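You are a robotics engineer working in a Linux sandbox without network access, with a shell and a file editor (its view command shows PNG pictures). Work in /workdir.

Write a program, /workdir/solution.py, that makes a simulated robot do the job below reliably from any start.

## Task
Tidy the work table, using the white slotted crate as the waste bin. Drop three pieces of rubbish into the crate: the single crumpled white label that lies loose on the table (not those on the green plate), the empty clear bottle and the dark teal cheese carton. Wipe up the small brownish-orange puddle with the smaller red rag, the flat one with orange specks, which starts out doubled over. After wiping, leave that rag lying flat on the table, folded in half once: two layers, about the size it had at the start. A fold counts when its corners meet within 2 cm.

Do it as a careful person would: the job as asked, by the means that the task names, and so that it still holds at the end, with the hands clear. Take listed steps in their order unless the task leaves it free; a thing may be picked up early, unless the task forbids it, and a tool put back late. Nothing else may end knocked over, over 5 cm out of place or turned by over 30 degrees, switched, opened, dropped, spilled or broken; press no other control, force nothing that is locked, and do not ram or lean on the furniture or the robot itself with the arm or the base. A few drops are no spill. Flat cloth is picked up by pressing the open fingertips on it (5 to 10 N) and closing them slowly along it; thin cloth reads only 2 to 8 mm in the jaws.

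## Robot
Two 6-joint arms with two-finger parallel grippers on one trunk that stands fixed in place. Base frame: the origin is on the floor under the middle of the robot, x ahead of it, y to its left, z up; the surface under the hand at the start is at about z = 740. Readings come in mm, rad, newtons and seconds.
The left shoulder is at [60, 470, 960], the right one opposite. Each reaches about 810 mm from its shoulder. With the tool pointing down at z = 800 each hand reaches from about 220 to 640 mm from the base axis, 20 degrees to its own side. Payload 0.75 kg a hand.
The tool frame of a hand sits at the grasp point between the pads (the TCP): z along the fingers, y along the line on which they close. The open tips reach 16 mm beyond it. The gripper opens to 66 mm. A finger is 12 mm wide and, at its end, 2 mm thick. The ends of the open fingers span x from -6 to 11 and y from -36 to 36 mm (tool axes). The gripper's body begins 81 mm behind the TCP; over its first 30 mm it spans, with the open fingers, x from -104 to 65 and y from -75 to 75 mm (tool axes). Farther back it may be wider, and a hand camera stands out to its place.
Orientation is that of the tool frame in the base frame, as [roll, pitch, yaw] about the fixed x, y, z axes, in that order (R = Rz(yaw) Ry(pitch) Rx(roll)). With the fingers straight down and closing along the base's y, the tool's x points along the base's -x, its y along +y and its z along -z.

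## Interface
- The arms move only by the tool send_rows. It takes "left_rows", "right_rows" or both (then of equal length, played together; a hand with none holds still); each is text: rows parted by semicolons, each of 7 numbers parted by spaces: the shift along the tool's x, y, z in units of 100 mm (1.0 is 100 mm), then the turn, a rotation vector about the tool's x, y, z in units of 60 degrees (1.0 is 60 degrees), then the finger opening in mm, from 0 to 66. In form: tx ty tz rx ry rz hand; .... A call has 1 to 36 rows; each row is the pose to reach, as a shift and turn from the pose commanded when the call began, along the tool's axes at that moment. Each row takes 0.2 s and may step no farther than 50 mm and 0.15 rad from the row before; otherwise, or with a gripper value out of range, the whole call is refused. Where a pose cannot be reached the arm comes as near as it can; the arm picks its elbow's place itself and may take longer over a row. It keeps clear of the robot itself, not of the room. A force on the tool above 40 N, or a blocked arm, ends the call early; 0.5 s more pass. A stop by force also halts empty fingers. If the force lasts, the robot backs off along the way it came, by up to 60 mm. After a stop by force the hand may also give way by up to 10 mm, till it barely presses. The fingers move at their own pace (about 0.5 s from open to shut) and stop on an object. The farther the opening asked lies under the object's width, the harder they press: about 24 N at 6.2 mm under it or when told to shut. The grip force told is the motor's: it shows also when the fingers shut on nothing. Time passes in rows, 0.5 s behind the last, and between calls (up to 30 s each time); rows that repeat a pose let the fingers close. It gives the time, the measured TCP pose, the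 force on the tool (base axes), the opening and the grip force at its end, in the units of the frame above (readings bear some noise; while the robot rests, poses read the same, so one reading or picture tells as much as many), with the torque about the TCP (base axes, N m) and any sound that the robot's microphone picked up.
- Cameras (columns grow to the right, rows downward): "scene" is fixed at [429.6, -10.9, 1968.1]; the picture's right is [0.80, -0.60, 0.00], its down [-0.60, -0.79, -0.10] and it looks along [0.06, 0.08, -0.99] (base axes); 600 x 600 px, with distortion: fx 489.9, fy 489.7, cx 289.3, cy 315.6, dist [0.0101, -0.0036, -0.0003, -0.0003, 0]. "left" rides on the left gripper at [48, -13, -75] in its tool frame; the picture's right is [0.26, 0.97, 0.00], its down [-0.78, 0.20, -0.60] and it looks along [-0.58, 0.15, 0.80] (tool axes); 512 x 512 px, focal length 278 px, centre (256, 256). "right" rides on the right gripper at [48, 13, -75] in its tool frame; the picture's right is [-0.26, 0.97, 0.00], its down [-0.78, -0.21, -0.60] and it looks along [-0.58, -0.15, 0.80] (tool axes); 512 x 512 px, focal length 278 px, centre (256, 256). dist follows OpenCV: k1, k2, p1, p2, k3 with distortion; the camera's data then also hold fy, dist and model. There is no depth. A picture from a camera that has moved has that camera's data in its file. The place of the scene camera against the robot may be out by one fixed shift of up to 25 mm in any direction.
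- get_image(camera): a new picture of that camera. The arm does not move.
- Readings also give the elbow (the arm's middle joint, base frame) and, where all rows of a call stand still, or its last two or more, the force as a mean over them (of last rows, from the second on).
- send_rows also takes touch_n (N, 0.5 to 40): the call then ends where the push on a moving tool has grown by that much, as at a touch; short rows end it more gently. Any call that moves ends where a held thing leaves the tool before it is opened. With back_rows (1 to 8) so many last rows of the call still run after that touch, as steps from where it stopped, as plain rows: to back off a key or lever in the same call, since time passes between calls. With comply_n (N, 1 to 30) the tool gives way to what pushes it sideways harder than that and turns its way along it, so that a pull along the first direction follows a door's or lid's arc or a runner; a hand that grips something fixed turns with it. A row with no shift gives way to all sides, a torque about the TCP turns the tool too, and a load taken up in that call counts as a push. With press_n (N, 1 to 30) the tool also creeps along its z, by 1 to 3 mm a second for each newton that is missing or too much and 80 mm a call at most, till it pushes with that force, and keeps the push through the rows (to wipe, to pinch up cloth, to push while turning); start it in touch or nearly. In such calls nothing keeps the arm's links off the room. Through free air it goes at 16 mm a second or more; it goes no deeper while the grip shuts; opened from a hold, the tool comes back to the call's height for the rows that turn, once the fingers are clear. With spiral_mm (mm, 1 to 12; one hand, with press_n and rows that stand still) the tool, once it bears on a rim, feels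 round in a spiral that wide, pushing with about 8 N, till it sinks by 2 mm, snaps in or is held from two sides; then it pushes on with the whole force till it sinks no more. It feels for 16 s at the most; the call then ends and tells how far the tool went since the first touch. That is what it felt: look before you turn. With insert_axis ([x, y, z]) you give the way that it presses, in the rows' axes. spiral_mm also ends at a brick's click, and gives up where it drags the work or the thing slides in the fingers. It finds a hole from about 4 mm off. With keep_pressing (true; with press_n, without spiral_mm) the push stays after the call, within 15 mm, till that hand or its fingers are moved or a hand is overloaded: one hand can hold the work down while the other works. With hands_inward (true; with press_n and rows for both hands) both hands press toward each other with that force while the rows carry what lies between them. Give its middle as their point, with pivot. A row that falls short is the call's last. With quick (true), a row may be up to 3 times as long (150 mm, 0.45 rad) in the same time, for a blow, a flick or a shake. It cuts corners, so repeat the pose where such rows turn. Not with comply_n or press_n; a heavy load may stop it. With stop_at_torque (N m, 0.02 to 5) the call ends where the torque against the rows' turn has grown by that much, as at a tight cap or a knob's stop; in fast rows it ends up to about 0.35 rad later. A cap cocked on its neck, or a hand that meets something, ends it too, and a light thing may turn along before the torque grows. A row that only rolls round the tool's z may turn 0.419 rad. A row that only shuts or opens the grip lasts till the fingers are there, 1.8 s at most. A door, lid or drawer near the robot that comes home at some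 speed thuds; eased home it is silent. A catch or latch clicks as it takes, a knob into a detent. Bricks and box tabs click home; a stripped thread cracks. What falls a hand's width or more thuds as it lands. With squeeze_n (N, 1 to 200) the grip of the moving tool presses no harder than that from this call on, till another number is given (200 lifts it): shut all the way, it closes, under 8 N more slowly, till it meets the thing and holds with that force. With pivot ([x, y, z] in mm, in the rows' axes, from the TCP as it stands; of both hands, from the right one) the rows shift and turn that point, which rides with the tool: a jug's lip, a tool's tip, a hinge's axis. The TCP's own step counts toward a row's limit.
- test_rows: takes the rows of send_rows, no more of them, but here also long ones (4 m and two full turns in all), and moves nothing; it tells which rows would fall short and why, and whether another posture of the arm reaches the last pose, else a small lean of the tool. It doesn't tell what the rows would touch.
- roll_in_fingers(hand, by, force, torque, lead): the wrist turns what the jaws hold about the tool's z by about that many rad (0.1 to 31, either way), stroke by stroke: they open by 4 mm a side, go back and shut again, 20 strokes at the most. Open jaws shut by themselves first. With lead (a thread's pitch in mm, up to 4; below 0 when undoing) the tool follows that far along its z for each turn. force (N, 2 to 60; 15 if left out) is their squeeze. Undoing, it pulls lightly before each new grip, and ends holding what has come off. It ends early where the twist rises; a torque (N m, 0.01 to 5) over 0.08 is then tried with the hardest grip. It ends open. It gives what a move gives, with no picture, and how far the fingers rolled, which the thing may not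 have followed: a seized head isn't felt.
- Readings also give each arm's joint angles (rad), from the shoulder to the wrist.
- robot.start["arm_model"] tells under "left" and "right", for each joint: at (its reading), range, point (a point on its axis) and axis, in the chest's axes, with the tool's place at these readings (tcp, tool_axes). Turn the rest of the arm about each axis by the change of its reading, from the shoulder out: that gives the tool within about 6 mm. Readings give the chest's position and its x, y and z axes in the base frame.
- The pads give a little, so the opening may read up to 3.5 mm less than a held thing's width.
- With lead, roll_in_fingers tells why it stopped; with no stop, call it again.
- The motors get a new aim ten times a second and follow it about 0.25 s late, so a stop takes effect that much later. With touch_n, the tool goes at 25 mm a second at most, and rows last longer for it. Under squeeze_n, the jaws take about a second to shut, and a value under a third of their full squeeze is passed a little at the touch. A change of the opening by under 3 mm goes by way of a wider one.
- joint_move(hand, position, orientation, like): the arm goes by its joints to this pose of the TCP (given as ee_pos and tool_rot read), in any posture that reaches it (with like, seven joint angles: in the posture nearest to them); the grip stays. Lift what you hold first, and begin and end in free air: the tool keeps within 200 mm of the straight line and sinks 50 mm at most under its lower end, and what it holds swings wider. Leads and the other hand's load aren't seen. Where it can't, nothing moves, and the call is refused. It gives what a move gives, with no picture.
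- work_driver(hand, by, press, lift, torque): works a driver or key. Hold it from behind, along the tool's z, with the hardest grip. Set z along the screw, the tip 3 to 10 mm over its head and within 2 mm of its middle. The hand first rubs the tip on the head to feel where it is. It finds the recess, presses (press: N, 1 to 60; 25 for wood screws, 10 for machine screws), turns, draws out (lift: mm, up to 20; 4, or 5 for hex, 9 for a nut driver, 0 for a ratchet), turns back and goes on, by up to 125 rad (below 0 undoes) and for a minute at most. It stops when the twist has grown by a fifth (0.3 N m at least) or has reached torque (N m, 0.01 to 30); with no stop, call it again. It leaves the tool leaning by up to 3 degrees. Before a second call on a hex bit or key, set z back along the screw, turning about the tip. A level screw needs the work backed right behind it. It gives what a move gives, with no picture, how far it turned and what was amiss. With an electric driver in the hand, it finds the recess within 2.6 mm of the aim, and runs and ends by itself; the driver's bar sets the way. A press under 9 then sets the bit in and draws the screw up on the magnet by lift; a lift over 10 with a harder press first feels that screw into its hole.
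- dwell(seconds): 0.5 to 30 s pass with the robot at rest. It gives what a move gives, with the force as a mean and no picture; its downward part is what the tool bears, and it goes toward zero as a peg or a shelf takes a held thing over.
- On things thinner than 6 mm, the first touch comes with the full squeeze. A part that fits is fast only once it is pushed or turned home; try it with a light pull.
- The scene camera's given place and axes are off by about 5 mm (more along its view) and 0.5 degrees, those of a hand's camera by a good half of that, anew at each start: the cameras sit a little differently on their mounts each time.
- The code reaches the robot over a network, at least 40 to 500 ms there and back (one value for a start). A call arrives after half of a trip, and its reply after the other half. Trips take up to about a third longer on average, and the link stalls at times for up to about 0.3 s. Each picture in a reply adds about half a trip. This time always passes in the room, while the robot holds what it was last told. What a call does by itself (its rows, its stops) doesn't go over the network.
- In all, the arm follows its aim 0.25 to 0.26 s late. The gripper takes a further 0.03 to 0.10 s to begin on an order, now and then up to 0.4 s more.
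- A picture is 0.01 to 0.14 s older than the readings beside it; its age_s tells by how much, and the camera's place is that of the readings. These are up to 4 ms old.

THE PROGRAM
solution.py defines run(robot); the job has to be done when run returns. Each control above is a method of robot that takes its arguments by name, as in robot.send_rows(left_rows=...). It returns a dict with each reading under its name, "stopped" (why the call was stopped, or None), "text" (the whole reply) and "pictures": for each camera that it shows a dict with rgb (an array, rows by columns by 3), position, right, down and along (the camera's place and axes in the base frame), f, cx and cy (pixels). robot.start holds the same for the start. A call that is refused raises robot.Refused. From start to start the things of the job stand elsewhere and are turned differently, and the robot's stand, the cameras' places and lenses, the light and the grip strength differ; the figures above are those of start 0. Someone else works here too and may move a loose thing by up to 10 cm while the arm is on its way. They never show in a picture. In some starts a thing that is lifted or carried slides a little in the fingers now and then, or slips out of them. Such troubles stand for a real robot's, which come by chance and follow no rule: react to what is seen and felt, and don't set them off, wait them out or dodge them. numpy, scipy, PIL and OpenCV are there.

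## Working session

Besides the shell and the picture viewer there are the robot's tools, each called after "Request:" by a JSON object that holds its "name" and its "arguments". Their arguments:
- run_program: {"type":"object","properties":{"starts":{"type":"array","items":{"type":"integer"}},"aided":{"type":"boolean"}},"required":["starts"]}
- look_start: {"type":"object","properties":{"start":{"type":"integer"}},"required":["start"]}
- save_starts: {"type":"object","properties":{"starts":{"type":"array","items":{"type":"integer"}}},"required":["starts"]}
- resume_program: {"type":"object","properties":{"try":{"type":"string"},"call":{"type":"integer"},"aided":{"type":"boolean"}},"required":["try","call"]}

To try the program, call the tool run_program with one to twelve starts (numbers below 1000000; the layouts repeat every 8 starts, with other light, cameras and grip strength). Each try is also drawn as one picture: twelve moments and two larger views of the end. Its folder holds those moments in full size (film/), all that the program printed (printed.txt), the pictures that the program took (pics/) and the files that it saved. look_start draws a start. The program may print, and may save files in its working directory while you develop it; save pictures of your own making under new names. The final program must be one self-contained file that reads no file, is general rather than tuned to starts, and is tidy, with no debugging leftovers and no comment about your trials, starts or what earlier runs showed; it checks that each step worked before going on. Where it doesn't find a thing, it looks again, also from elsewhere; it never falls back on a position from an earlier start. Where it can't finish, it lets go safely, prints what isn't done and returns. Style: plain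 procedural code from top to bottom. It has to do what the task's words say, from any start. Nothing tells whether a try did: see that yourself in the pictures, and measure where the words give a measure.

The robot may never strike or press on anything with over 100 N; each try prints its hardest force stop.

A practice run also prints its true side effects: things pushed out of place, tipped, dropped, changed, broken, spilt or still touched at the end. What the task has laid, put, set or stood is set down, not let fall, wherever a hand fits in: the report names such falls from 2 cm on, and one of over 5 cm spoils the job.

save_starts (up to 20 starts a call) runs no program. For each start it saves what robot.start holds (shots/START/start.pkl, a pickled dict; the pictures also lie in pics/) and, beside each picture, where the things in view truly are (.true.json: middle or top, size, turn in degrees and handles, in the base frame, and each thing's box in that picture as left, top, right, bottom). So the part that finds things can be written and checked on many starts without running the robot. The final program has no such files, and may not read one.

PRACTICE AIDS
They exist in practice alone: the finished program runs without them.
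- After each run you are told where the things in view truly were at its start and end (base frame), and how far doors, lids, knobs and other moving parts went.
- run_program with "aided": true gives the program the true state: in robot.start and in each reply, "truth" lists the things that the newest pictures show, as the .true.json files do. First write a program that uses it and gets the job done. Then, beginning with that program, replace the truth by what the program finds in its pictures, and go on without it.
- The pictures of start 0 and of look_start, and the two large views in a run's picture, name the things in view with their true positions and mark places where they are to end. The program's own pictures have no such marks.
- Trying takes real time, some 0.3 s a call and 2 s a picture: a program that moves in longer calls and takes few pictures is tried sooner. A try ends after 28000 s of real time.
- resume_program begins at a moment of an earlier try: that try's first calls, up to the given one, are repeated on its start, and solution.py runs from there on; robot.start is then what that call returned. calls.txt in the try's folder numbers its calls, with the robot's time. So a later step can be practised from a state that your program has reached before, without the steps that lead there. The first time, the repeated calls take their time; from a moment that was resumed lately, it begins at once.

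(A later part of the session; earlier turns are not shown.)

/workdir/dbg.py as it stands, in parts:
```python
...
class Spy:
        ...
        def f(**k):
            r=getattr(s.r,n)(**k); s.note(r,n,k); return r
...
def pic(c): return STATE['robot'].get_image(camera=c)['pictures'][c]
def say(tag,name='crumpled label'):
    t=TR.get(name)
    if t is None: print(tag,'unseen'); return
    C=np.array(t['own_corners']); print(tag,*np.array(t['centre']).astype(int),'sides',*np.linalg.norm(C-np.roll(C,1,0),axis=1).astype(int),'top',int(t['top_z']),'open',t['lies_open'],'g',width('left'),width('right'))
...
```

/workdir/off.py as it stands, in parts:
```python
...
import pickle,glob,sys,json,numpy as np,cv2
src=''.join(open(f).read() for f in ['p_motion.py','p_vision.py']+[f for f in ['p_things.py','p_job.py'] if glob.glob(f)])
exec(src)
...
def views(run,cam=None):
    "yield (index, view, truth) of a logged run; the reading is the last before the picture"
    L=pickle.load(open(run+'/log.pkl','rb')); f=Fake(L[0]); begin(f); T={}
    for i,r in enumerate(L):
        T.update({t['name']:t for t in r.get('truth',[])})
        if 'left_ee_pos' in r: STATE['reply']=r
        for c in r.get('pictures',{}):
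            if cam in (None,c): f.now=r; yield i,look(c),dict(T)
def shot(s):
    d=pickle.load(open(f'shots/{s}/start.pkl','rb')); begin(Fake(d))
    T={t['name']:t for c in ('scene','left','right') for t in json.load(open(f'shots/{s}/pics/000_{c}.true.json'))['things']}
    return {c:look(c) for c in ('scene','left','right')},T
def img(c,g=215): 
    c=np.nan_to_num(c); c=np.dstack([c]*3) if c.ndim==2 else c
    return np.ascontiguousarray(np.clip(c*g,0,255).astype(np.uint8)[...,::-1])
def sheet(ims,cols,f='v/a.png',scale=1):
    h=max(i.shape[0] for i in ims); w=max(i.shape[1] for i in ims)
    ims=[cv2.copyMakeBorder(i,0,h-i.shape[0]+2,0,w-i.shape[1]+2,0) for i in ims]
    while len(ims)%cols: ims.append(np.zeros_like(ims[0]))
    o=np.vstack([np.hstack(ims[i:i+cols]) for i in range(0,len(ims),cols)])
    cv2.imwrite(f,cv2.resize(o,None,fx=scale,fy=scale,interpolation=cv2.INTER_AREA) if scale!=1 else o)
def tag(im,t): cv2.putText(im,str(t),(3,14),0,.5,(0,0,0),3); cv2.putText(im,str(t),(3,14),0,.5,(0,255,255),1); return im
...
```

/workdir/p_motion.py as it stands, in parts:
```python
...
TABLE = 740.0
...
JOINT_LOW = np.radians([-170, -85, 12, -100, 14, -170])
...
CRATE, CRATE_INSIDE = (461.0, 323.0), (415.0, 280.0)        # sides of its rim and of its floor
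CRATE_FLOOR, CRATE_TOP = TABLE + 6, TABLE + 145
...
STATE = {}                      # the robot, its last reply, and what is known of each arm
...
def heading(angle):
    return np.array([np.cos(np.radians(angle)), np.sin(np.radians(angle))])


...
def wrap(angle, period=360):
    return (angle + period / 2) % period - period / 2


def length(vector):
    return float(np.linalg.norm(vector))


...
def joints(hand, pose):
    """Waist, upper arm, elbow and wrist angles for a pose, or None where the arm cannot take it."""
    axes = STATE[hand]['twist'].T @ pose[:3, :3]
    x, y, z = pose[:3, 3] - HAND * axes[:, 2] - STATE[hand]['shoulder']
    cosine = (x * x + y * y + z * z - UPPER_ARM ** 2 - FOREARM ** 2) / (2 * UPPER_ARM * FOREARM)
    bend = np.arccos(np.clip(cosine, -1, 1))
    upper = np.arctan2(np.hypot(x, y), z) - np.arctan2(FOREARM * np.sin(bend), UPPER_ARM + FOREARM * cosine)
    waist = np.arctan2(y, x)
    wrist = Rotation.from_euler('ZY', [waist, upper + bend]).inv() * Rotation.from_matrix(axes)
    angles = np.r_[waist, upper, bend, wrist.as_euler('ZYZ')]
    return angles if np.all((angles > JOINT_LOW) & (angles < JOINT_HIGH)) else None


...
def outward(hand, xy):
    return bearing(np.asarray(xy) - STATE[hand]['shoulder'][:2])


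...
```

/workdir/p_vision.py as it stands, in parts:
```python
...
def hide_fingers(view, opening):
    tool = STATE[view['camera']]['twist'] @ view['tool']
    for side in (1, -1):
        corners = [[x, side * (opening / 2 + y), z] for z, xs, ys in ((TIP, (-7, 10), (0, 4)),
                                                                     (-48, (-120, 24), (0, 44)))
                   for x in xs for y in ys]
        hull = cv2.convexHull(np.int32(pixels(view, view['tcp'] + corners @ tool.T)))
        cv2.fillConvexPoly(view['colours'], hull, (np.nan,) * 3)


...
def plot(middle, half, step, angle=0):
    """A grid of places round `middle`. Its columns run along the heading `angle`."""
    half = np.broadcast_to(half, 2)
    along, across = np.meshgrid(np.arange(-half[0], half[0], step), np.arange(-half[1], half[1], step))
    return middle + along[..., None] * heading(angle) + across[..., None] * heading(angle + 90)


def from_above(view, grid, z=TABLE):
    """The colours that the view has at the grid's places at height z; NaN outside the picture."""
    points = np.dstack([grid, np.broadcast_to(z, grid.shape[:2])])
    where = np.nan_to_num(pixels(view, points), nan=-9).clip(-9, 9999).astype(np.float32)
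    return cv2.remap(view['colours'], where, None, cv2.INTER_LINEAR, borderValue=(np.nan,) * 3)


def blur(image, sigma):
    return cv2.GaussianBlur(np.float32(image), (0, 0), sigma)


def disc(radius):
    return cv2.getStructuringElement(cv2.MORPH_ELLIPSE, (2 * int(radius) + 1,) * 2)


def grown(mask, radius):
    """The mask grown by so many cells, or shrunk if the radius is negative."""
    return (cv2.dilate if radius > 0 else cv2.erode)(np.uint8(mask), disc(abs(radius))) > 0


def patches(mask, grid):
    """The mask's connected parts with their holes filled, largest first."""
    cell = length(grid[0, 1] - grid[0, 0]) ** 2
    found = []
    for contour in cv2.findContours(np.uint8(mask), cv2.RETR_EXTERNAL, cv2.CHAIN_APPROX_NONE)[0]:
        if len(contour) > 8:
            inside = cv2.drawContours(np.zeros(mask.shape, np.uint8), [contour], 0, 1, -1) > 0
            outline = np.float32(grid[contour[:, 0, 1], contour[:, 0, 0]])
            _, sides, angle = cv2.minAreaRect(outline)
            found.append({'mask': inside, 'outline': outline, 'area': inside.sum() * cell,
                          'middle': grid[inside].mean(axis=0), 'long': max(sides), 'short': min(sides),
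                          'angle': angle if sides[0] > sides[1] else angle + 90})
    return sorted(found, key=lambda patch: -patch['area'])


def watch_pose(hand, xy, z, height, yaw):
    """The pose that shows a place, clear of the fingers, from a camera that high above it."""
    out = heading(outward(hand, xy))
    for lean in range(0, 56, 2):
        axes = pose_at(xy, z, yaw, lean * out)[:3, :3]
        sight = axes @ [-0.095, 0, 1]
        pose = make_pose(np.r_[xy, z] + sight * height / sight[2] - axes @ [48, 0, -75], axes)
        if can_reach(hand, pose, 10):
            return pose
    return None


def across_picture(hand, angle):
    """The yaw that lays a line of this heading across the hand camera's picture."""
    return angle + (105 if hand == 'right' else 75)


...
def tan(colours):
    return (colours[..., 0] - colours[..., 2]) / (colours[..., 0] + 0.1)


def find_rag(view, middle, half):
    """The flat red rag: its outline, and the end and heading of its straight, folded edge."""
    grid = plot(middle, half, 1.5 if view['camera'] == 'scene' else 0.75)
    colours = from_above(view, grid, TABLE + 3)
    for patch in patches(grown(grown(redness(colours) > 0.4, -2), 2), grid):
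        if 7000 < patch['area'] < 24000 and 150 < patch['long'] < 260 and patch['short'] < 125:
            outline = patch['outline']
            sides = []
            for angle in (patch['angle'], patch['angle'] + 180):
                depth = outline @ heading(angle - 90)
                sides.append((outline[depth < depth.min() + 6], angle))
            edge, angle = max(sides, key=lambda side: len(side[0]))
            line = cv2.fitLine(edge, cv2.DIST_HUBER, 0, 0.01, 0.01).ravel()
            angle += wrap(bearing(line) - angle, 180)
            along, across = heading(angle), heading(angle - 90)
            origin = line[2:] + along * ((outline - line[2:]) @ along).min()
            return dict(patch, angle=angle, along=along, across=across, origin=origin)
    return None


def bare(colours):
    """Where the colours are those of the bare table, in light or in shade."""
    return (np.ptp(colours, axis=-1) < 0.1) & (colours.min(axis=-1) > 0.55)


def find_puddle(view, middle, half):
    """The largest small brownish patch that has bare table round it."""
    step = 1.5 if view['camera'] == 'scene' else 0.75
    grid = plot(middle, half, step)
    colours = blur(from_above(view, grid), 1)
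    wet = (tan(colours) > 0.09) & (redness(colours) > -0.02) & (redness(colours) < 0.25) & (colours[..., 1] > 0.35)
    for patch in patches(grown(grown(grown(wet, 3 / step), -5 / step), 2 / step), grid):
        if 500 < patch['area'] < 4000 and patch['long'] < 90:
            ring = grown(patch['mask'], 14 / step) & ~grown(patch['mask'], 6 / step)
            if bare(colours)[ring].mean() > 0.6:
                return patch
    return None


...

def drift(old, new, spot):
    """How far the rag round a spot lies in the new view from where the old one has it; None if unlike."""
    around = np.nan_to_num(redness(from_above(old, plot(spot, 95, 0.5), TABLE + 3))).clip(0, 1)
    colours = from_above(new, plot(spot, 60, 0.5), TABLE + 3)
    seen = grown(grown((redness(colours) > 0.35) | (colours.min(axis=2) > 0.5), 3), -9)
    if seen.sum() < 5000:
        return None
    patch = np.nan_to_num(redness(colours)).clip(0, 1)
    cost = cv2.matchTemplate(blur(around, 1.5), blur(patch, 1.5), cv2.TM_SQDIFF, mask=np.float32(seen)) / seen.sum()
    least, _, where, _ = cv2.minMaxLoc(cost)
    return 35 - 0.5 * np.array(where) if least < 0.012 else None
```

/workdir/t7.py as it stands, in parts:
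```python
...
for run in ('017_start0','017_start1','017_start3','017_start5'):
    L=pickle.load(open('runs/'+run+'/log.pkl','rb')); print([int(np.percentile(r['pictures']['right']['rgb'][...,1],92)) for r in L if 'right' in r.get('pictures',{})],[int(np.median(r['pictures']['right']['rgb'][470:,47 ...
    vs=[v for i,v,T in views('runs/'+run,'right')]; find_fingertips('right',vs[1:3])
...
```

View /workdir/v/a.png

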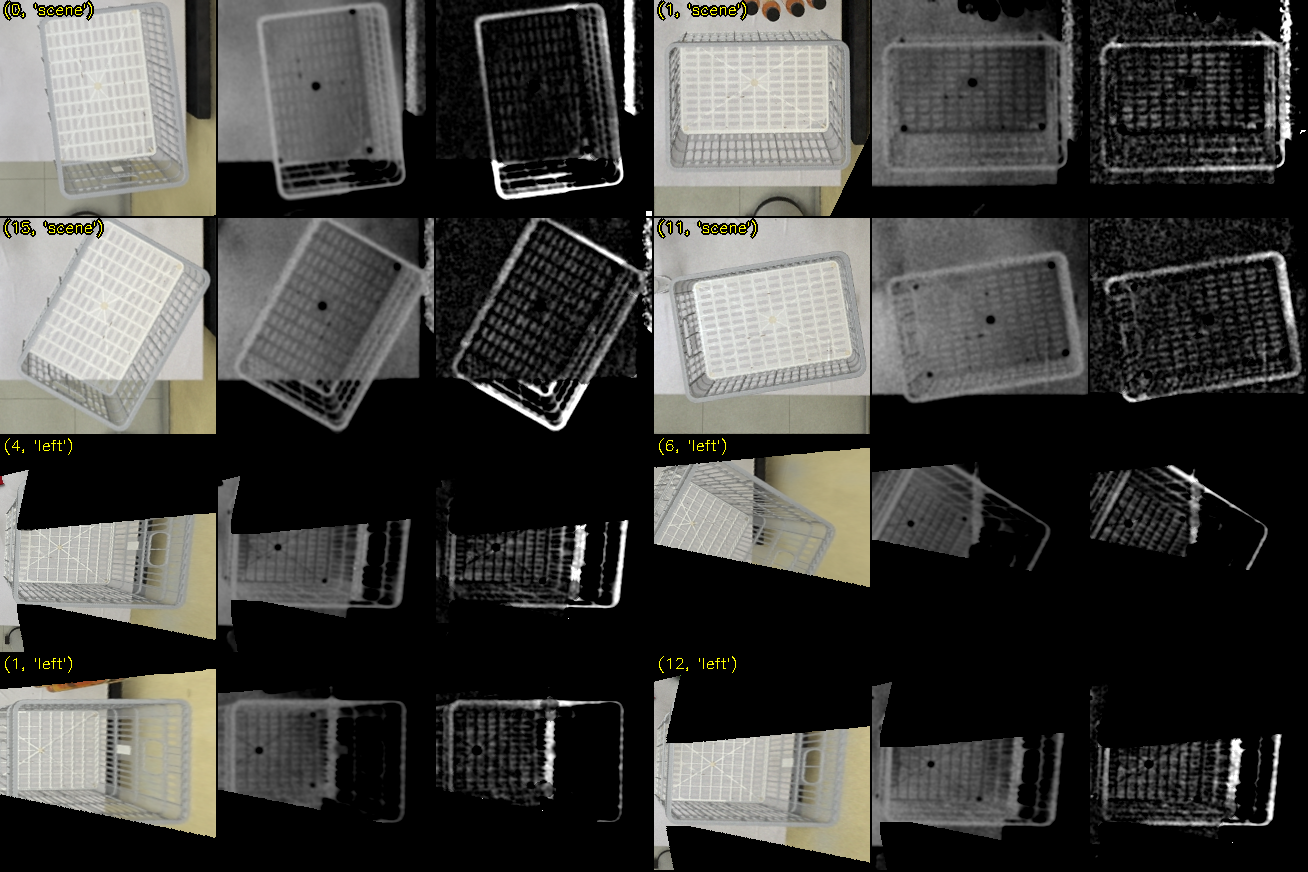

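```bash
cd /workdir; cat > p_things.py <<'E'


# ---------------------------------------------------------------- crate and rubbish

def beyond(points, middle, angle, sides):
    """How far the points lie outside a rectangle; negative inside."""
    offset = np.asarray(points)[..., :2] - middle
    return np.maximum(abs(offset @ heading(angle)) - sides[0] / 2, abs(offset @ heading(angle + 90)) - sides[1] / 2)


def find_crate(view, middle, half):
    """The crate, by its rim: a thin rectangle that is a little bluer than all round it."""
    grid = plot(middle, np.add(half, 280), 3.0)
    colours = blur(from_above(view, grid, CRATE_TOP), 1)
    blue = (colours[..., 2] - colours[..., :2].mean(axis=-1)) / (colours.mean(axis=-1) + 0.1)
    blue = np.where(colours.min(axis=-1) > 0.3, blue, -0.05).clip(-0.05, 0.1)
    ridge = cv2.morphologyEx(np.float32(blue), cv2.MORPH_TOPHAT, disc(5)).clip(0, 0.025) / 0.025
    best = {'score': 0}
    for angle in np.arange(0, 180, 1.5):
        outside = beyond(plot(np.zeros(2), 300, 3.0), 0, angle, CRATE)
        rim, border = (outside > -14) & (outside < 0), (outside > 2) & (outside < 16)
        score = cv2.filter2D(ridge, -1, np.float32(rim / rim.sum() - border / border.sum()),
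                             borderType=cv2.BORDER_CONSTANT)
        if score.max() > best['score']:
            best = {'score': score.max(), 'middle': grid.reshape(-1, 2)[score.argmax()], 'angle': angle}
    return best if best['score'] > 0.0 else None
E
cat > t1.py <<'E'
from off import *
import time
for s in range(16):
    V,T=shot(s); c=T['slotted crate']; out=[]
    for cam in ('scene','left','right'):
        t=time.time(); f=find_crate(V[cam],[650,100],[250,500])
        out+=[cam,round(f['score'],2),f['middle']-c['centre'][:2],round(wrap(f['angle']-c['yaw']-90,180),1)]
    print(s,*out,round(time.time()-t,1))
E
python t1.py
```

```text
0 scene 0.65 [ 13. -21.] -1.5 left 0.35 [-2.  0.] 1.5 right 0.15 [-368. -255.] -3.0 1.7
1 scene 0.52 [-14.  -6.] 1.0 left 0.24 [-143.   75.] -89.0 right 0.12 [-308. -267.] -11.0 1.9
2 scene 0.51 [ -4. -17.] -1.0 left 0.18 [-46.  10.] -2.5 right 0.13 [-385. -404.] 74.0 1.9
3 scene 0.43 [-19.  -6.] -1.5 left 0.37 [-4. -9.] 1.5 right 0.16 [-337. -264.] 87.0 1.9
4 scene 0.4 [-14.   1.] 0.0 left 0.22 [-32.  -8.] 4.5 right 0.08 [-158. -734.] -1.5 1.9
5 scene 0.3 [  3. -10.] 1.0 left 0.26 [120.  38.] -2.0 right 0.17 [-339. -487.] 46.0 1.7
6 scene 0.42 [ -9. -11.] -0.5 left 0.16 [-129.   34.] -87.5 right 0.14 [-351. -293.] 53.5 1.7
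7 scene 0.23 [17.  6.] 0.0 left 0.14 [-64. -84.] 0.0 right 0.13 [-394. -474.] -45.0 1.3
8 scene 0.34 [-5.  9.] -1.5 left 0.25 [ 4. 66.] 1.5 right 0.16 [-362. -246.] -9.0 1.3
9 scene 0.52 [-23. -18.] 1.0 left 0.17 [ 34. -72.] -89.0 right 0.15 [-413. -393.] 76.0 1.3
10 scene 0.41 [-4. -8.] -1.0 left 0.17 [-91. 109.] 83.0 right 0.17 [ -73. -380.] 5.0 1.2
11 scene 0.49 [8. 0.] 0.0 left 0.28 [ -4. -15.] 4.5 right 0.16 [-337. -285.] 87.0 1.3
12 scene 0.33 [ -2. -11.] 0.0 left 0.23 [-35.  -5.] 3.0 right 0.17 [-239. -338.] -12.0 1.3
13 scene 0.37 [15. -7.] -0.5 left 0.28 [114.  38.] -3.5 right 0.12 [-390. -433.] 2.5 1.3
14 scene 0.42 [-6. -5.] 1.0 left 0.14 [-90. -11.] 1.0 right 0.14 [-390. -461.] 46.0 1.6
15 scene 0.7 [ 11. -12.] 0.0 left 0.15 [-130.  -45.] 3.0 right 0.13 [-271. -555.] -25.5 1.5
```

```bash
cd /workdir; sed -i 's/for r in L$/for r in L/' off.py; cat > t1.py <<'E'
from off import *
import os
D=[]
for s in (1,3,5,6,9,11,12,14):
    V,T=shot(s); D.append((s,V['left'],T,dict(STATE['left']))); 
    if s<6: D.append((s,V['scene'],T,None))
for run in sorted(glob.glob('runs/01[145]*')):
    if not os.path.exists(run+'/log.pkl'): continue
    try:
        for i,v,T in views(run,'left'):
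            c=T.get('crumpled label',{}).get('centre')
            if i and c and c[2]<760 and c[0]<560 and v['tcp'][2]>790 and np.isfinite(from_above(v,plot(np.array(c[:2]),20,2))).all(): D.append((run[5:8]+run[14:]+':%d'%i,v,T,None))
    except Exception as e: print(run,repr(e)[:50])
print(len(D)); ims=[]
for s,v,T,_ in D[:30]:
    c=np.array(T['crumpled label']['centre'][:2]); g=plot(c,60,1.); C=from_above(v,g,743)
    L=np.log(np.nan_to_num(C,nan=1).mean(-1)+.05); e=blur(abs(blur(L,.8)-blur(L,2.5)),3)
    ims+=[tag(img(C,200),s),img(e*40,255)]
sheet(ims,10)
E
python t1.py
```

```text
24
```

View /workdir/v/a.png

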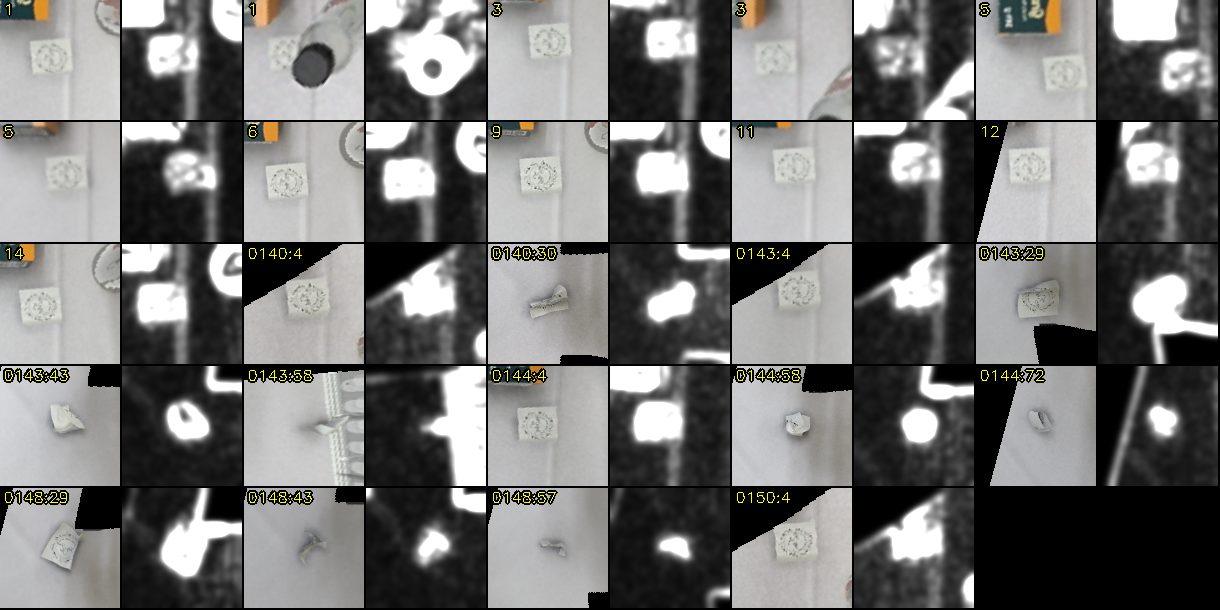

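```bash
cd /workdir; cat > t1.py <<'E'
from off import *
D=[]
for s,cam in ((1,'left'),(3,'scene'),(11,'scene'),(11,'left'),(14,'left'),(5,'scene')):
    V,T=shot(s); D.append((s,V[cam],T))
for run,k in (('runs/014_start3',43),('runs/014_start8',57)):
    D+=[(k,v,T) for i,v,T in views(run,'left') if i==k]
ims=[]
for s,v,T in D:
    c=np.array(T['crumpled label']['centre'][:2]); g=plot(c+[60,-50],160,1.5); C=np.nan_to_num(from_above(v,g,743),nan=.9)
    L=np.log(C.mean(-1)+.05); e=blur(abs(blur(L,.6)-blur(L,1.7)),2)
    G=blur((C[...,1]-(C[...,0]+C[...,2])/2)/(C.mean(-1)+.05),1.2)
    ims+=[tag(img(C,200),s),img(e*25,255),img(.3+G*20,255)]
sheet(ims,6)
E
python t1.py
```

```text
(no output)
```

View /workdir/v/a.png

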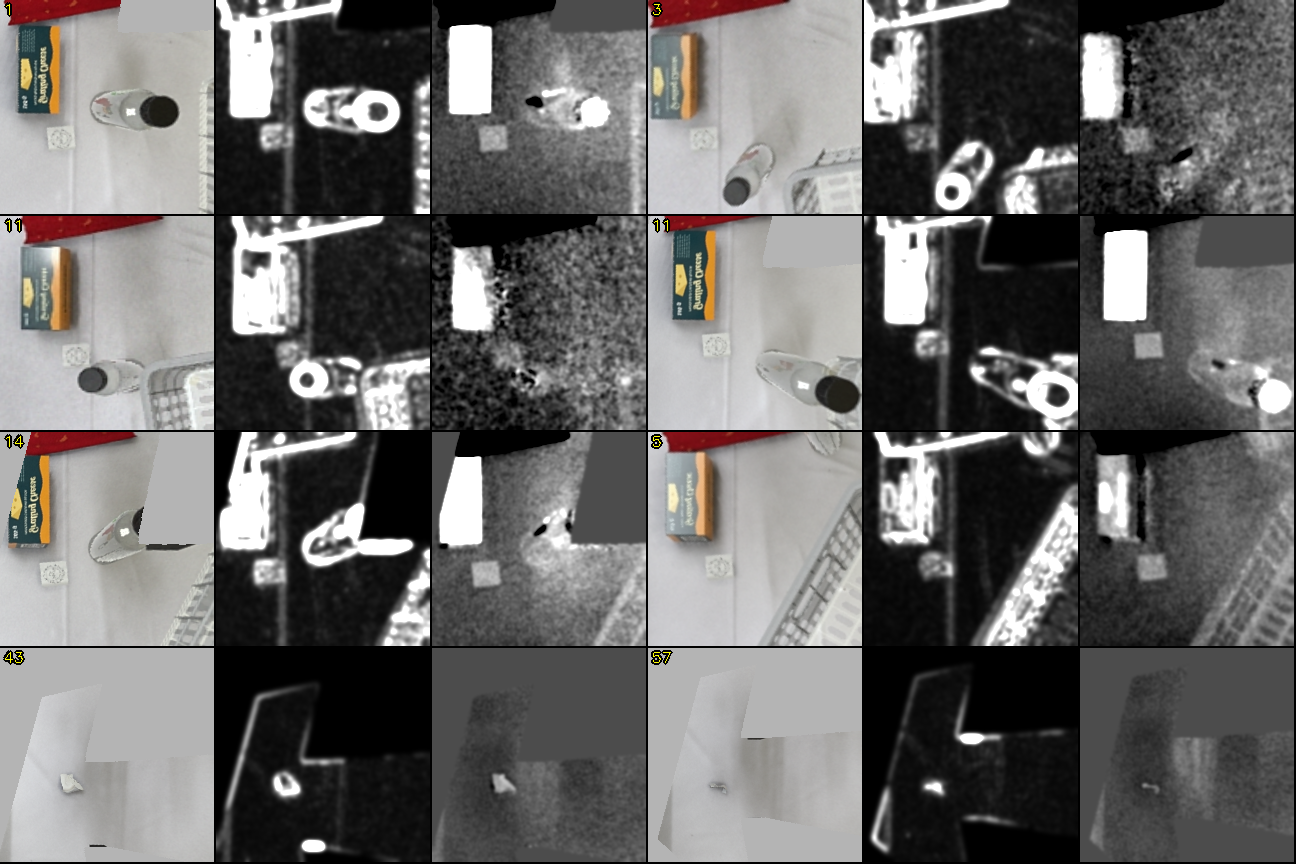

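```bash
cd /workdir; sed -i "s/    return best if best\['score'\] > 0.0 else None/    return best if best['score'] > 0.16 else None/" p_things.py; python - <<'E'
s=open('p_vision.py').read()
s=s.replace("(-48, (-120, 24), (0, 44)))","(-48, (-120, 27), (-3, 44)))")
s=s.replace('''            _, sides, angle = cv2.minAreaRect(outline)
            found.append({'mask': inside, 'outline': outline, 'area': inside.sum() * cell,
                          'middle': grid[inside].mean(axis=0), 'long': max(sides), 'short': min(sides),
''','''            middle, sides, angle = cv2.minAreaRect(outline)
            found.append({'mask': inside, 'outline': outline, 'area': inside.sum() * cell,
                          'middle': np.array(middle), 'long': max(sides), 'short': min(sides),
''')
s=s.replace('''def watch_pose''','''def surround(patch, step, inner, outer):
    """The mask of the band between these two distances from a patch."""
    distance = step * cv2.distanceTransform(np.uint8(~patch['mask']), cv2.DIST_L2, 3)
    return (distance > inner) & (distance < outer)


def watch_pose''')
s=s.replace('''            ring = grown(patch['mask'], 14 / step) & ~grown(patch['mask'], 6 / step)
            if bare(colours)[ring].mean() > 0.6:''','''            if bare(colours)[surround(patch, step, 6, 14)].mean() > 0.6:''')
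open('p_vision.py','w').write(s)
E
cat >> p_things.py <<'E'


def find_hub(view, middle):
    """The yellowish boss in the middle of the crate's floor."""
    grid = plot(middle, 90, 1.0)
    colours = blur(from_above(view, grid, CRATE_FLOOR), 1.5)
    if not np.isfinite(colours).any():
        return None
    for patch in patches(tan(colours) > np.nanmedian(tan(colours)) + 0.06, grid):
        if 13 < patch['short'] and patch['long'] < 32 and bare(colours)[surround(patch, 1.0, 6, 20)].mean() > 0.6:
            return patch['middle']
    return None


def find_carton(view, middle, half, z=CARTON_TOP):
    """A box of the carton's size that is dark teal with some orange."""
    step = 1.5 if view['camera'] == 'scene' else 1.0
    grid = plot(middle, half, step)
    colours = from_above(view, grid, z)
    red, green, blue = np.moveaxis(colours, -1, 0)
    teal = (np.minimum(green, blue) - red > 0.1 * green + 0.015) & (abs(blue - green) < 0.3 * green) & (green < 0.6)
    orange = (tan(colours) > 0.35) & (green > 0.42 * red) & (red > green) & (red > 0.45)
    for patch in patches(grown(grown(grown(teal | orange, 4 / step), -9 / step), 5 / step), grid):
        if 95 < patch['long'] < 150 and 28 < patch['short'] < 85 and teal[patch['mask']].mean() > 0.15:
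            return dict(patch, z=z)
    return None


def find_cap(view, middle, half):
    """The round black cap of an upright bottle that has no coloured drink in it."""
    step = 1.5 if view['camera'] == 'scene' else 0.75
    grid = plot(middle, half, step)
    colours = from_above(view, grid, BOTTLE_TOP - 5)
    black = (colours.max(axis=-1) < 0.42) & (np.ptp(colours, axis=-1) < 0.06)
    for patch in patches(grown(grown(black, -7 / step), 7 / step), grid):
        if 26 < patch['short'] and patch['long'] < 46 and np.isfinite(colours[surround(patch, step, 0, 3)]).all():
            body = np.concatenate([from_above(view, plot(patch['middle'], 16, 4), TABLE + z) for z in (15, 45, 75)])
            tinted = np.ptp(body, axis=-1)[body.max(axis=-1) > 0.3] > 0.17
            beside = np.ptp(colours[surround(patch, step, 1, 5)], axis=-1) > 0.17
            if np.r_[tinted, beside[::6]].mean() < 0.3:
                return dict(patch, z=BOTTLE_TOP)
    return None


def find_label(view, middle, half):
    """A scrap of printed paper alone on the smooth table, whose white is a little pinker."""
    step = 1.0
    grid = plot(middle, half, step)
    colours = from_above(view, grid, TABLE + 3)
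    bright = colours.mean(axis=-1) + 0.05
    pale = grown((np.ptp(blur(colours, 1), axis=-1) < 0.13) & (blur(bright, 1) > 0.33), -3)
    if view['camera'] == 'scene' or not pale.any():
        return None
    detail = blur(abs(blur(np.log(bright), 0.9) - blur(np.log(bright), 2.5)) * np.where(pale, 1, np.nan), 2)
    green = blur((colours[..., 1] - (colours[..., 0] + colours[..., 2]) / 2) / bright, 1.5)
    green = np.where(pale, green, np.median(green[pale & np.isfinite(green)]))
    ground = cv2.medianBlur(np.uint8(np.clip(128 + 2000 * np.nan_to_num(green), 0, 255)), 91) / 2000 - 0.064
    paper = pale & (green - ground > 0.008) | (detail > 0.022)
    found = []
    for patch in patches(grown(grown(grown(paper, 2), -5), 3), grid):
        if 150 < patch['area'] < 2300 and patch['long'] < 60 and pale[patch['mask']].mean() > 0.9:
            ring = surround(patch, step, 7, 22)
            busy, quiet = np.nanmean(np.r_[0, detail[patch['mask']]]), (detail[ring] < 0.008).mean()
            if busy > 0.007 and quiet > 0.45:
                found.append(dict(patch, z=TABLE + 3, score=min(busy, 0.02) * quiet * np.sqrt(patch['area']),busy=busy,quiet=quiet))
    return max(found, key=lambda patch: patch['score'], default=None)
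E
sed -i 's/^CRATE_FLOOR, CRATE_TOP = .*/CRATE_FLOOR, CRATE_TOP, CARTON_TOP, BOTTLE_TOP = TABLE + np.array([6, 145, 35, 157])/' p_motion.py
cat > t1.py <<'E'
from off import *
import time
def e(f,c): return '-' if f is None else '%d,%d[%dx%d]'%(*(f['middle']-c[:2]),f['long'],f['short'])+(' %.3f %.2f'%(f['busy'],f['quiet']) if 'busy' in f else '')
for s in range(16):
    V,T=shot(s); out=[]
    for name,fn,cams in(('cheese carton',find_carton,('scene','left')),('empty bottle',find_cap,('scene','left')),('crumpled label',find_label,('left','right'))):
        for cam in cams: out.append(e(fn(V[cam],[450,100],[280,450]),np.array(T[name]['centre'])))
        out.append('|')
    print(s,*out)
E
time python t1.py
```

```text
0 - 0,-12[130x58] | - -3,-4[41x32] | -1,-10[48x41] 0.032 0.69 - |
1 -7,-10[121x62] -6,-5[128x58] | - -7,-1[39x31] | -9,-4[48x40] 0.024 0.71 219,-378[17x13] 0.030 0.49 |
2 3,-17[117x66] - | -2,-16[35x31] -7,31[35x30] | -3,39[47x40] 0.026 0.57 - |
3 - 3,-19[126x58] | - -1,-12[40x31] | 0,-19[47x40] 0.026 0.75 - |
4 - - | -9,-2[40x29] 4,-6[39x33] | - - |
5 - 25,10[127x58] | 6,-6[37x29] - | 27,11[45x41] 0.019 0.74 239,-185[16x15] 0.046 0.45 |
6 - -6,0[123x41] | -2,-4[33x31] -12,2[36x31] | -17,-2[48x40] 0.030 0.70 - |
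7 - - | 21,3[34x31] - | -18,-24[44x42] 0.027 0.49 - |
8 - 8,-7[124x58] | -4,10[33x31] 2,-3[38x30] | 6,-8[48x41] 0.023 0.79 0,6[48x35] 0.025 0.52 |
9 - 0,-7[125x50] | -15,-16[36x29] - | -7,-8[49x42] 0.032 0.78 - |
10 - 7,38[121x56] | -2,-9[36x31] 4,24[36x31] | 9,38[49x41] 0.027 0.72 - |
11 - 4,-19[130x58] | 16,-1[36x29] -2,-10[41x31] | 1,-18[47x41] 0.024 0.72 - |
12 6,-15[117x58] - | 1,-14[31x30] 2,-9[38x33] | -2,-18[44x41] 0.024 0.47 - |
13 - 13,22[121x58] | 16,-3[36x30] - | 16,19[48x40] 0.021 0.77 - |
14 - -17,3[124x57] | -10,-6[37x31] - | -20,0[47x40] 0.027 0.78 - |
15 - -25,-20[127x58] | 12,-7[31x28] - | -27,-21[47x41] 0.028 0.72 328,-185[15x12] 0.009 0.58 |
real	0m24.431s
user	0m23.620s
sys	0m1.452s
```

```bash
cd /workdir; cat > t1.py <<'E'
from off import *
ims=[]
for s in range(16):
    V,T=shot(s); v=V['scene']; c=np.array(T['cheese carton']['centre'][:2]); g=plot(c,90,1.5); colours=from_above(v,g,775)
    red, green, blue = np.moveaxis(colours, -1, 0)
    teal = (np.minimum(green, blue) - red > 0.1 * green + 0.015) & (abs(blue - green) < 0.3 * green) & (green < 0.6)
    orange = (tan(colours) > 0.35) & (green > 0.42 * red) & (red > green) & (red > 0.45)
    ims+=[tag(img(colours),s),img(np.dstack([orange,teal,teal])*1.)]
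    if s in(1,3):
        c=np.array(T['empty bottle']['centre'][:2]); print(s,from_above(v,plot(c+[-15,-6],6,4),892).round(2).reshape(-1,3)[::3].tolist())
sheet(ims,8)
E
python t1.py
```

```text
1 [[0.38999998569488525, 0.4000000059604645, 0.4000000059604645], [0.3799999952316284, 0.3799999952316284, 0.4000000059604645], [0.3799999952316284, 0.3799999952316284, 0.4000000059604645]]
3 [[0.38999998569488525, 0.4000000059604645, 0.4000000059604645], [0.4099999964237213, 0.4099999964237213, 0.41999998688697815], [0.4099999964237213, 0.4099999964237213, 0.4000000059604645]]
```

View /workdir/v/a.png

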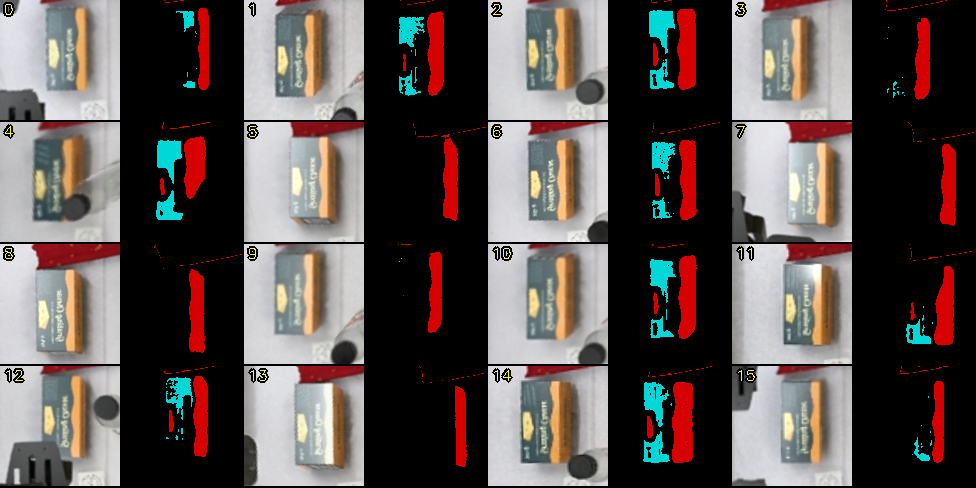

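```bash
cd /workdir; python - <<'E'
s=open('p_vision.py').read()
s=s.replace('''    return cv2.GaussianBlur(np.float32(image), (0, 0), sigma)
''','''    """Smooth the part of the image that was seen."""
    seen = np.isfinite(image)
    total, weight = (cv2.GaussianBlur(np.float32(part), (0, 0), sigma) for part in (np.nan_to_num(image), seen))
    return np.where(seen, total / (weight + 1e-6), np.nan).astype(np.float32)
''')
a=s.index("def drift")
s=s[:a]+'''def drift(old, new, spot, z, shade):
    """How far what lies round a spot is in the new view from where the old one has it; None if unlike."""
    first, second = (blur(shade(from_above(view, plot(spot, half, 0.5), z)), 1.5)
                     for view, half in ((old, 95), (new, 60)))
    if np.isfinite(second).sum() < 5000:
        return None
    seen = [np.float32(np.isfinite(image)) for image in (first, second)]
    first, second = np.nan_to_num(first), np.nan_to_num(second)
    overlap, square, other_square, product = (cv2.matchTemplate(a, b, cv2.TM_CCORR) for a, b in (
        seen, (first ** 2, seen[1]), (seen[0], second ** 2), (first, second)))
    cost = np.where(overlap > 4000, (square + other_square - 2 * product) / (overlap + 1), 1)
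    least, _, where, _ = cv2.minMaxLoc(cost)
    return 35 - 0.5 * np.array(where) if least < 0.35 * second[seen[1] > 0].var() else None
'''
s=s.replace('''def across_picture(hand, angle):
    """The yaw that lays a line of this heading across the hand camera's picture."""
    return angle + (105 if hand == 'right' else 75)
''','''def across_picture(hand, xy, angle):
    """The outward yaw that lays a line of this heading across the hand camera's picture."""
    out = outward(hand, xy)
    return out + wrap(angle + (105 if hand == 'right' else 75) - out, 180)
''')
s=s.replace("return dict(patch, angle=angle, along=along, across=across, origin=origin)","return dict(patch, angle=angle, along=along, across=across, origin=origin, z=TABLE + 3)")
s=s.replace('''            if bare(colours)[surround(patch, step, 6, 14)].mean() > 0.6:
                return patch
    return None''','''            if bare(colours)[surround(patch, step, 6, 14)].mean() > 0.6:
                found.append(dict(patch, z=TABLE))
    return min(found, key=lambda patch: length(patch['middle'] - middle), default=None)''')
s=s.replace("    for patch in patches(grown(grown(grown(wet,","    found = []\n    for patch in patches(grown(grown(grown(wet,")
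s=s.replace('"""The largest small brownish patch that has bare table round it."""','"""The nearest small brownish patch that has bare table round it."""')
open('p_vision.py','w').write(s)

s=open('p_things.py').read()
s=s.replace('''    for patch in patches(grown(grown(grown(teal | orange, 4 / step), -9 / step), 5 / step), grid):
''','''    if view['camera'] == 'scene':       # from afar the glossy teal turns grey, but the stripe shows
        for patch in patches(grown(grown(orange, -2), 2), grid):
            if 70 < patch['long'] < 140 and patch['short'] < 50 and bare(colours)[surround(patch, step, 8, 40)].mean() > 0.3:
                return dict(patch, z=z)
    for patch in patches(grown(grown(grown(teal | orange, 4 / step), -9 / step), 5 / step), grid):
''')
a=s.index("    black = (colours.max"); b=s.index("def find_label")
s=s[:a]+'''    for limit in (0.3, 0.42, 0.52):
        black = (colours.max(axis=-1) < limit) & (np.ptp(colours, axis=-1) < 0.06)
        for patch in patches(grown(grown(black, -7 / step), 7 / step), grid):
            if patch['short'] < 28 or patch['long'] > 46 or np.isnan(colours[surround(patch, step, 0, 3)]).any():
                continue
            body = np.concatenate([from_above(view, plot(patch['middle'], 16, 4), TABLE + z) for z in (15, 45, 75)])
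            near = np.r_[body[body.max(axis=-1) > limit], colours[surround(patch, step, 1, 5)][::6]]
            if np.mean(np.ptp(near, axis=-1) > 0.17) < 0.3:
                return dict(patch, z=BOTTLE_TOP)
    return None


'''+s[b:]
a=s.index("def find_label")
s=s[:a]+'''def find_label(view, middle, half):
    """A scrap of printed paper alone on the smooth table, whose white is a little pinker."""
    grid = plot(middle, half, 1.0)
    colours = blur(from_above(view, grid, TABLE + 3), 0.6)
    bright = colours.mean(axis=-1) + 0.05
    pale = grown((np.ptp(colours, axis=-1) < 0.13) & (blur(bright, 1) > 0.33), -3)
    if view['camera'] == 'scene' or not pale.any():
        return None
    shade = np.where(pale, np.log(bright), np.nan)
    detail = blur(abs(blur(shade, 0.7) - blur(shade, 2.5)), 2)
    green = (colours[..., 1] - (colours[..., 0] + colours[..., 2]) / 2) / bright
    plate = grid[grown(green > 0.25, -3) & (colours[..., 1] > 0.35)]
    green = np.where(pale, blur(green, 1.5), np.median(green[pale]))
    green -= cv2.medianBlur(np.uint8(np.clip(128 + 2000 * green, 0, 255)), 91) / 2000 - 0.064
    found = []
    for patch in patches(grown(grown(grown(pale & (green > 0.008) | (detail > 0.022), 2), -5), 3), grid):
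        inside = patch['mask']
        if not (150 < patch['area'] < 2400 and patch['long'] < 60 and pale[inside].mean() > 0.9):
            continue
        ring = detail[surround(patch, 1.0, 7, 22) & np.isfinite(bright)]
        busy, quiet = np.nanmean(detail[inside]), np.sum(ring < 0.009) / (len(ring) + 400)
        alone = quiet > 0.45 and np.isfinite(bright[surround(patch, 1.0, 0, 4)]).all()
        on_plate = np.sum(np.linalg.norm(plate - patch['middle'], axis=1) < 125) > 100
        if busy > 0.008 and green[inside].mean() > 0.004 and alone and not on_plate:
            found.append(dict(patch, z=TABLE + 3, score=min(busy, 0.02) * quiet * np.sqrt(patch['area']),busy=busy,quiet=quiet))
    return max(found, key=lambda patch: patch['score'], default=None)
'''
open('p_things.py','w').write(s)

s=open('p_motion.py').read()
s=s.replace('''    bend = np.arccos(np.clip(cosine, -1, 1))
''','''    if abs(cosine) > np.cos(JOINT_LOW[2]):
        return None
    bend = np.arccos(cosine)
''')
open('p_motion.py','w').write(s)
E
time python t1.py >/dev/null; cat > t1.py <<'E'
from off import *
import time
def e(f,c): return '-' if f is None else '%d,%d[%dx%d]'%(*(f['middle']-c[:2]),f['long'],f['short'])+(' %.3f %.2f'%(f['busy'],f['quiet']) if 'busy' in f else '')
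for s in range(16):
    V,T=shot(s); out=[]
    for name,fn,cams in(('cheese carton',find_carton,('scene',)),('empty bottle',find_cap,('scene','left')),('crumpled label',find_label,('left','right'))):
        for cam in cams: out.append(e(fn(V[cam],[450,100],[280,450]),np.array(T[name]['centre'])))
        out.append('|')
    print(s,*out)
for run in sorted(glob.glob('runs/014*')):
    for i,v,T in views(run,'left'):
        c=T.get('crumpled label',{}).get('centre')
        if i and c and c[2]<760 and c[0]<560 and v['tcp'][2]>790 and np.isfinite(from_above(v,plot(np.array(c[:2]),20,2))).all(): print(run[-6:],i,e(find_label(v,c[:2],200),np.array(c)),end='; ')
E
python t1.py
```

```text
0 31,-17[121x14] | - -1,-3[35x33] | -1,-10[48x41] 0.032 0.66 5,-4[47x39] 0.024 0.62 |
1 13,-10[124x23] | -12,-7[38x32] -7,0[37x30] | -9,-4[48x40] 0.025 0.69 19,3[49x37] 0.028 0.53 |
2 24,-17[120x27] | -2,-16[35x31] -5,29[29x29] | -3,37[48x39] 0.026 0.73 - |
3 11,-2[121x22] | -14,-2[34x31] 2,-12[30x30] | 0,-19[47x40] 0.026 0.71 - |
4 18,-22[93x31] | -9,-2[40x29] 6,-10[32x30] | - - |
5 36,-3[121x21] | 6,-6[35x28] - | 26,11[45x41] 0.020 0.73 4,-5[48x39] 0.027 0.65 |
6 26,-4[118x24] | -251,-206[30x30] -10,2[32x31] | -16,-2[48x40] 0.030 0.73 - |
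7 50,3[121x22] | 21,2[31x28] - | -20,-24[49x42] 0.028 0.66 6,-11[47x37] 0.029 0.62 |
8 21,10[123x22] | -4,9[31x30] 2,-4[36x30] | 6,-8[48x41] 0.023 0.75 0,4[48x39] 0.025 0.64 |
9 13,-18[120x19] | -171,135[40x31] - | -7,-8[48x42] 0.031 0.74 67,-24[32x12] 0.030 0.55 |
10 25,-11[124x26] | -2,-9[34x28] 4,24[36x30] | 9,38[49x41] 0.027 0.73 - |
11 46,1[117x28] | -245,-124[40x37] -2,-10[39x30] | 1,-18[47x41] 0.024 0.71 - |
12 27,-15[120x21] | 1,-14[31x30] 4,-10[36x31] | -6,-18[50x42] 0.026 0.65 - |
13 51,0[120x15] | 16,-3[36x30] - | 16,19[48x41] 0.021 0.74 12,0[48x37] 0.027 0.57 |
14 18,-5[121x30] | -10,-7[34x30] - | -20,0[47x40] 0.028 0.75 -18,4[49x38] 0.030 0.54 |
15 35,-6[121x16] | -228,-115[35x28] - | -27,-21[48x41] 0.029 0.69 5,-9[48x39] 0.028 0.60 |
start0 4 91,54[49x45] 0.026 0.63; start0 30 2,0[50x28] 0.046 0.85; start3 4 136,-40[51x8] 0.017 0.72; start3 29 -; start3 43 4,-4[42x31] 0.036 0.89; start3 58 -; start4 4 -12,-4[46x42] 0.032 0.71; start4 58 6,-1[32x31] 0.050 0.83; start4 72 3,-5[26x22] 0.048 0.83; start8 29 -; start8 43 7,0[27x21] 0.036 0.84; start8 57 5,-2[29x15] 0.039 0.86; 
real	0m1.095s
user	0m1.116s
sys	0m0.175s
```

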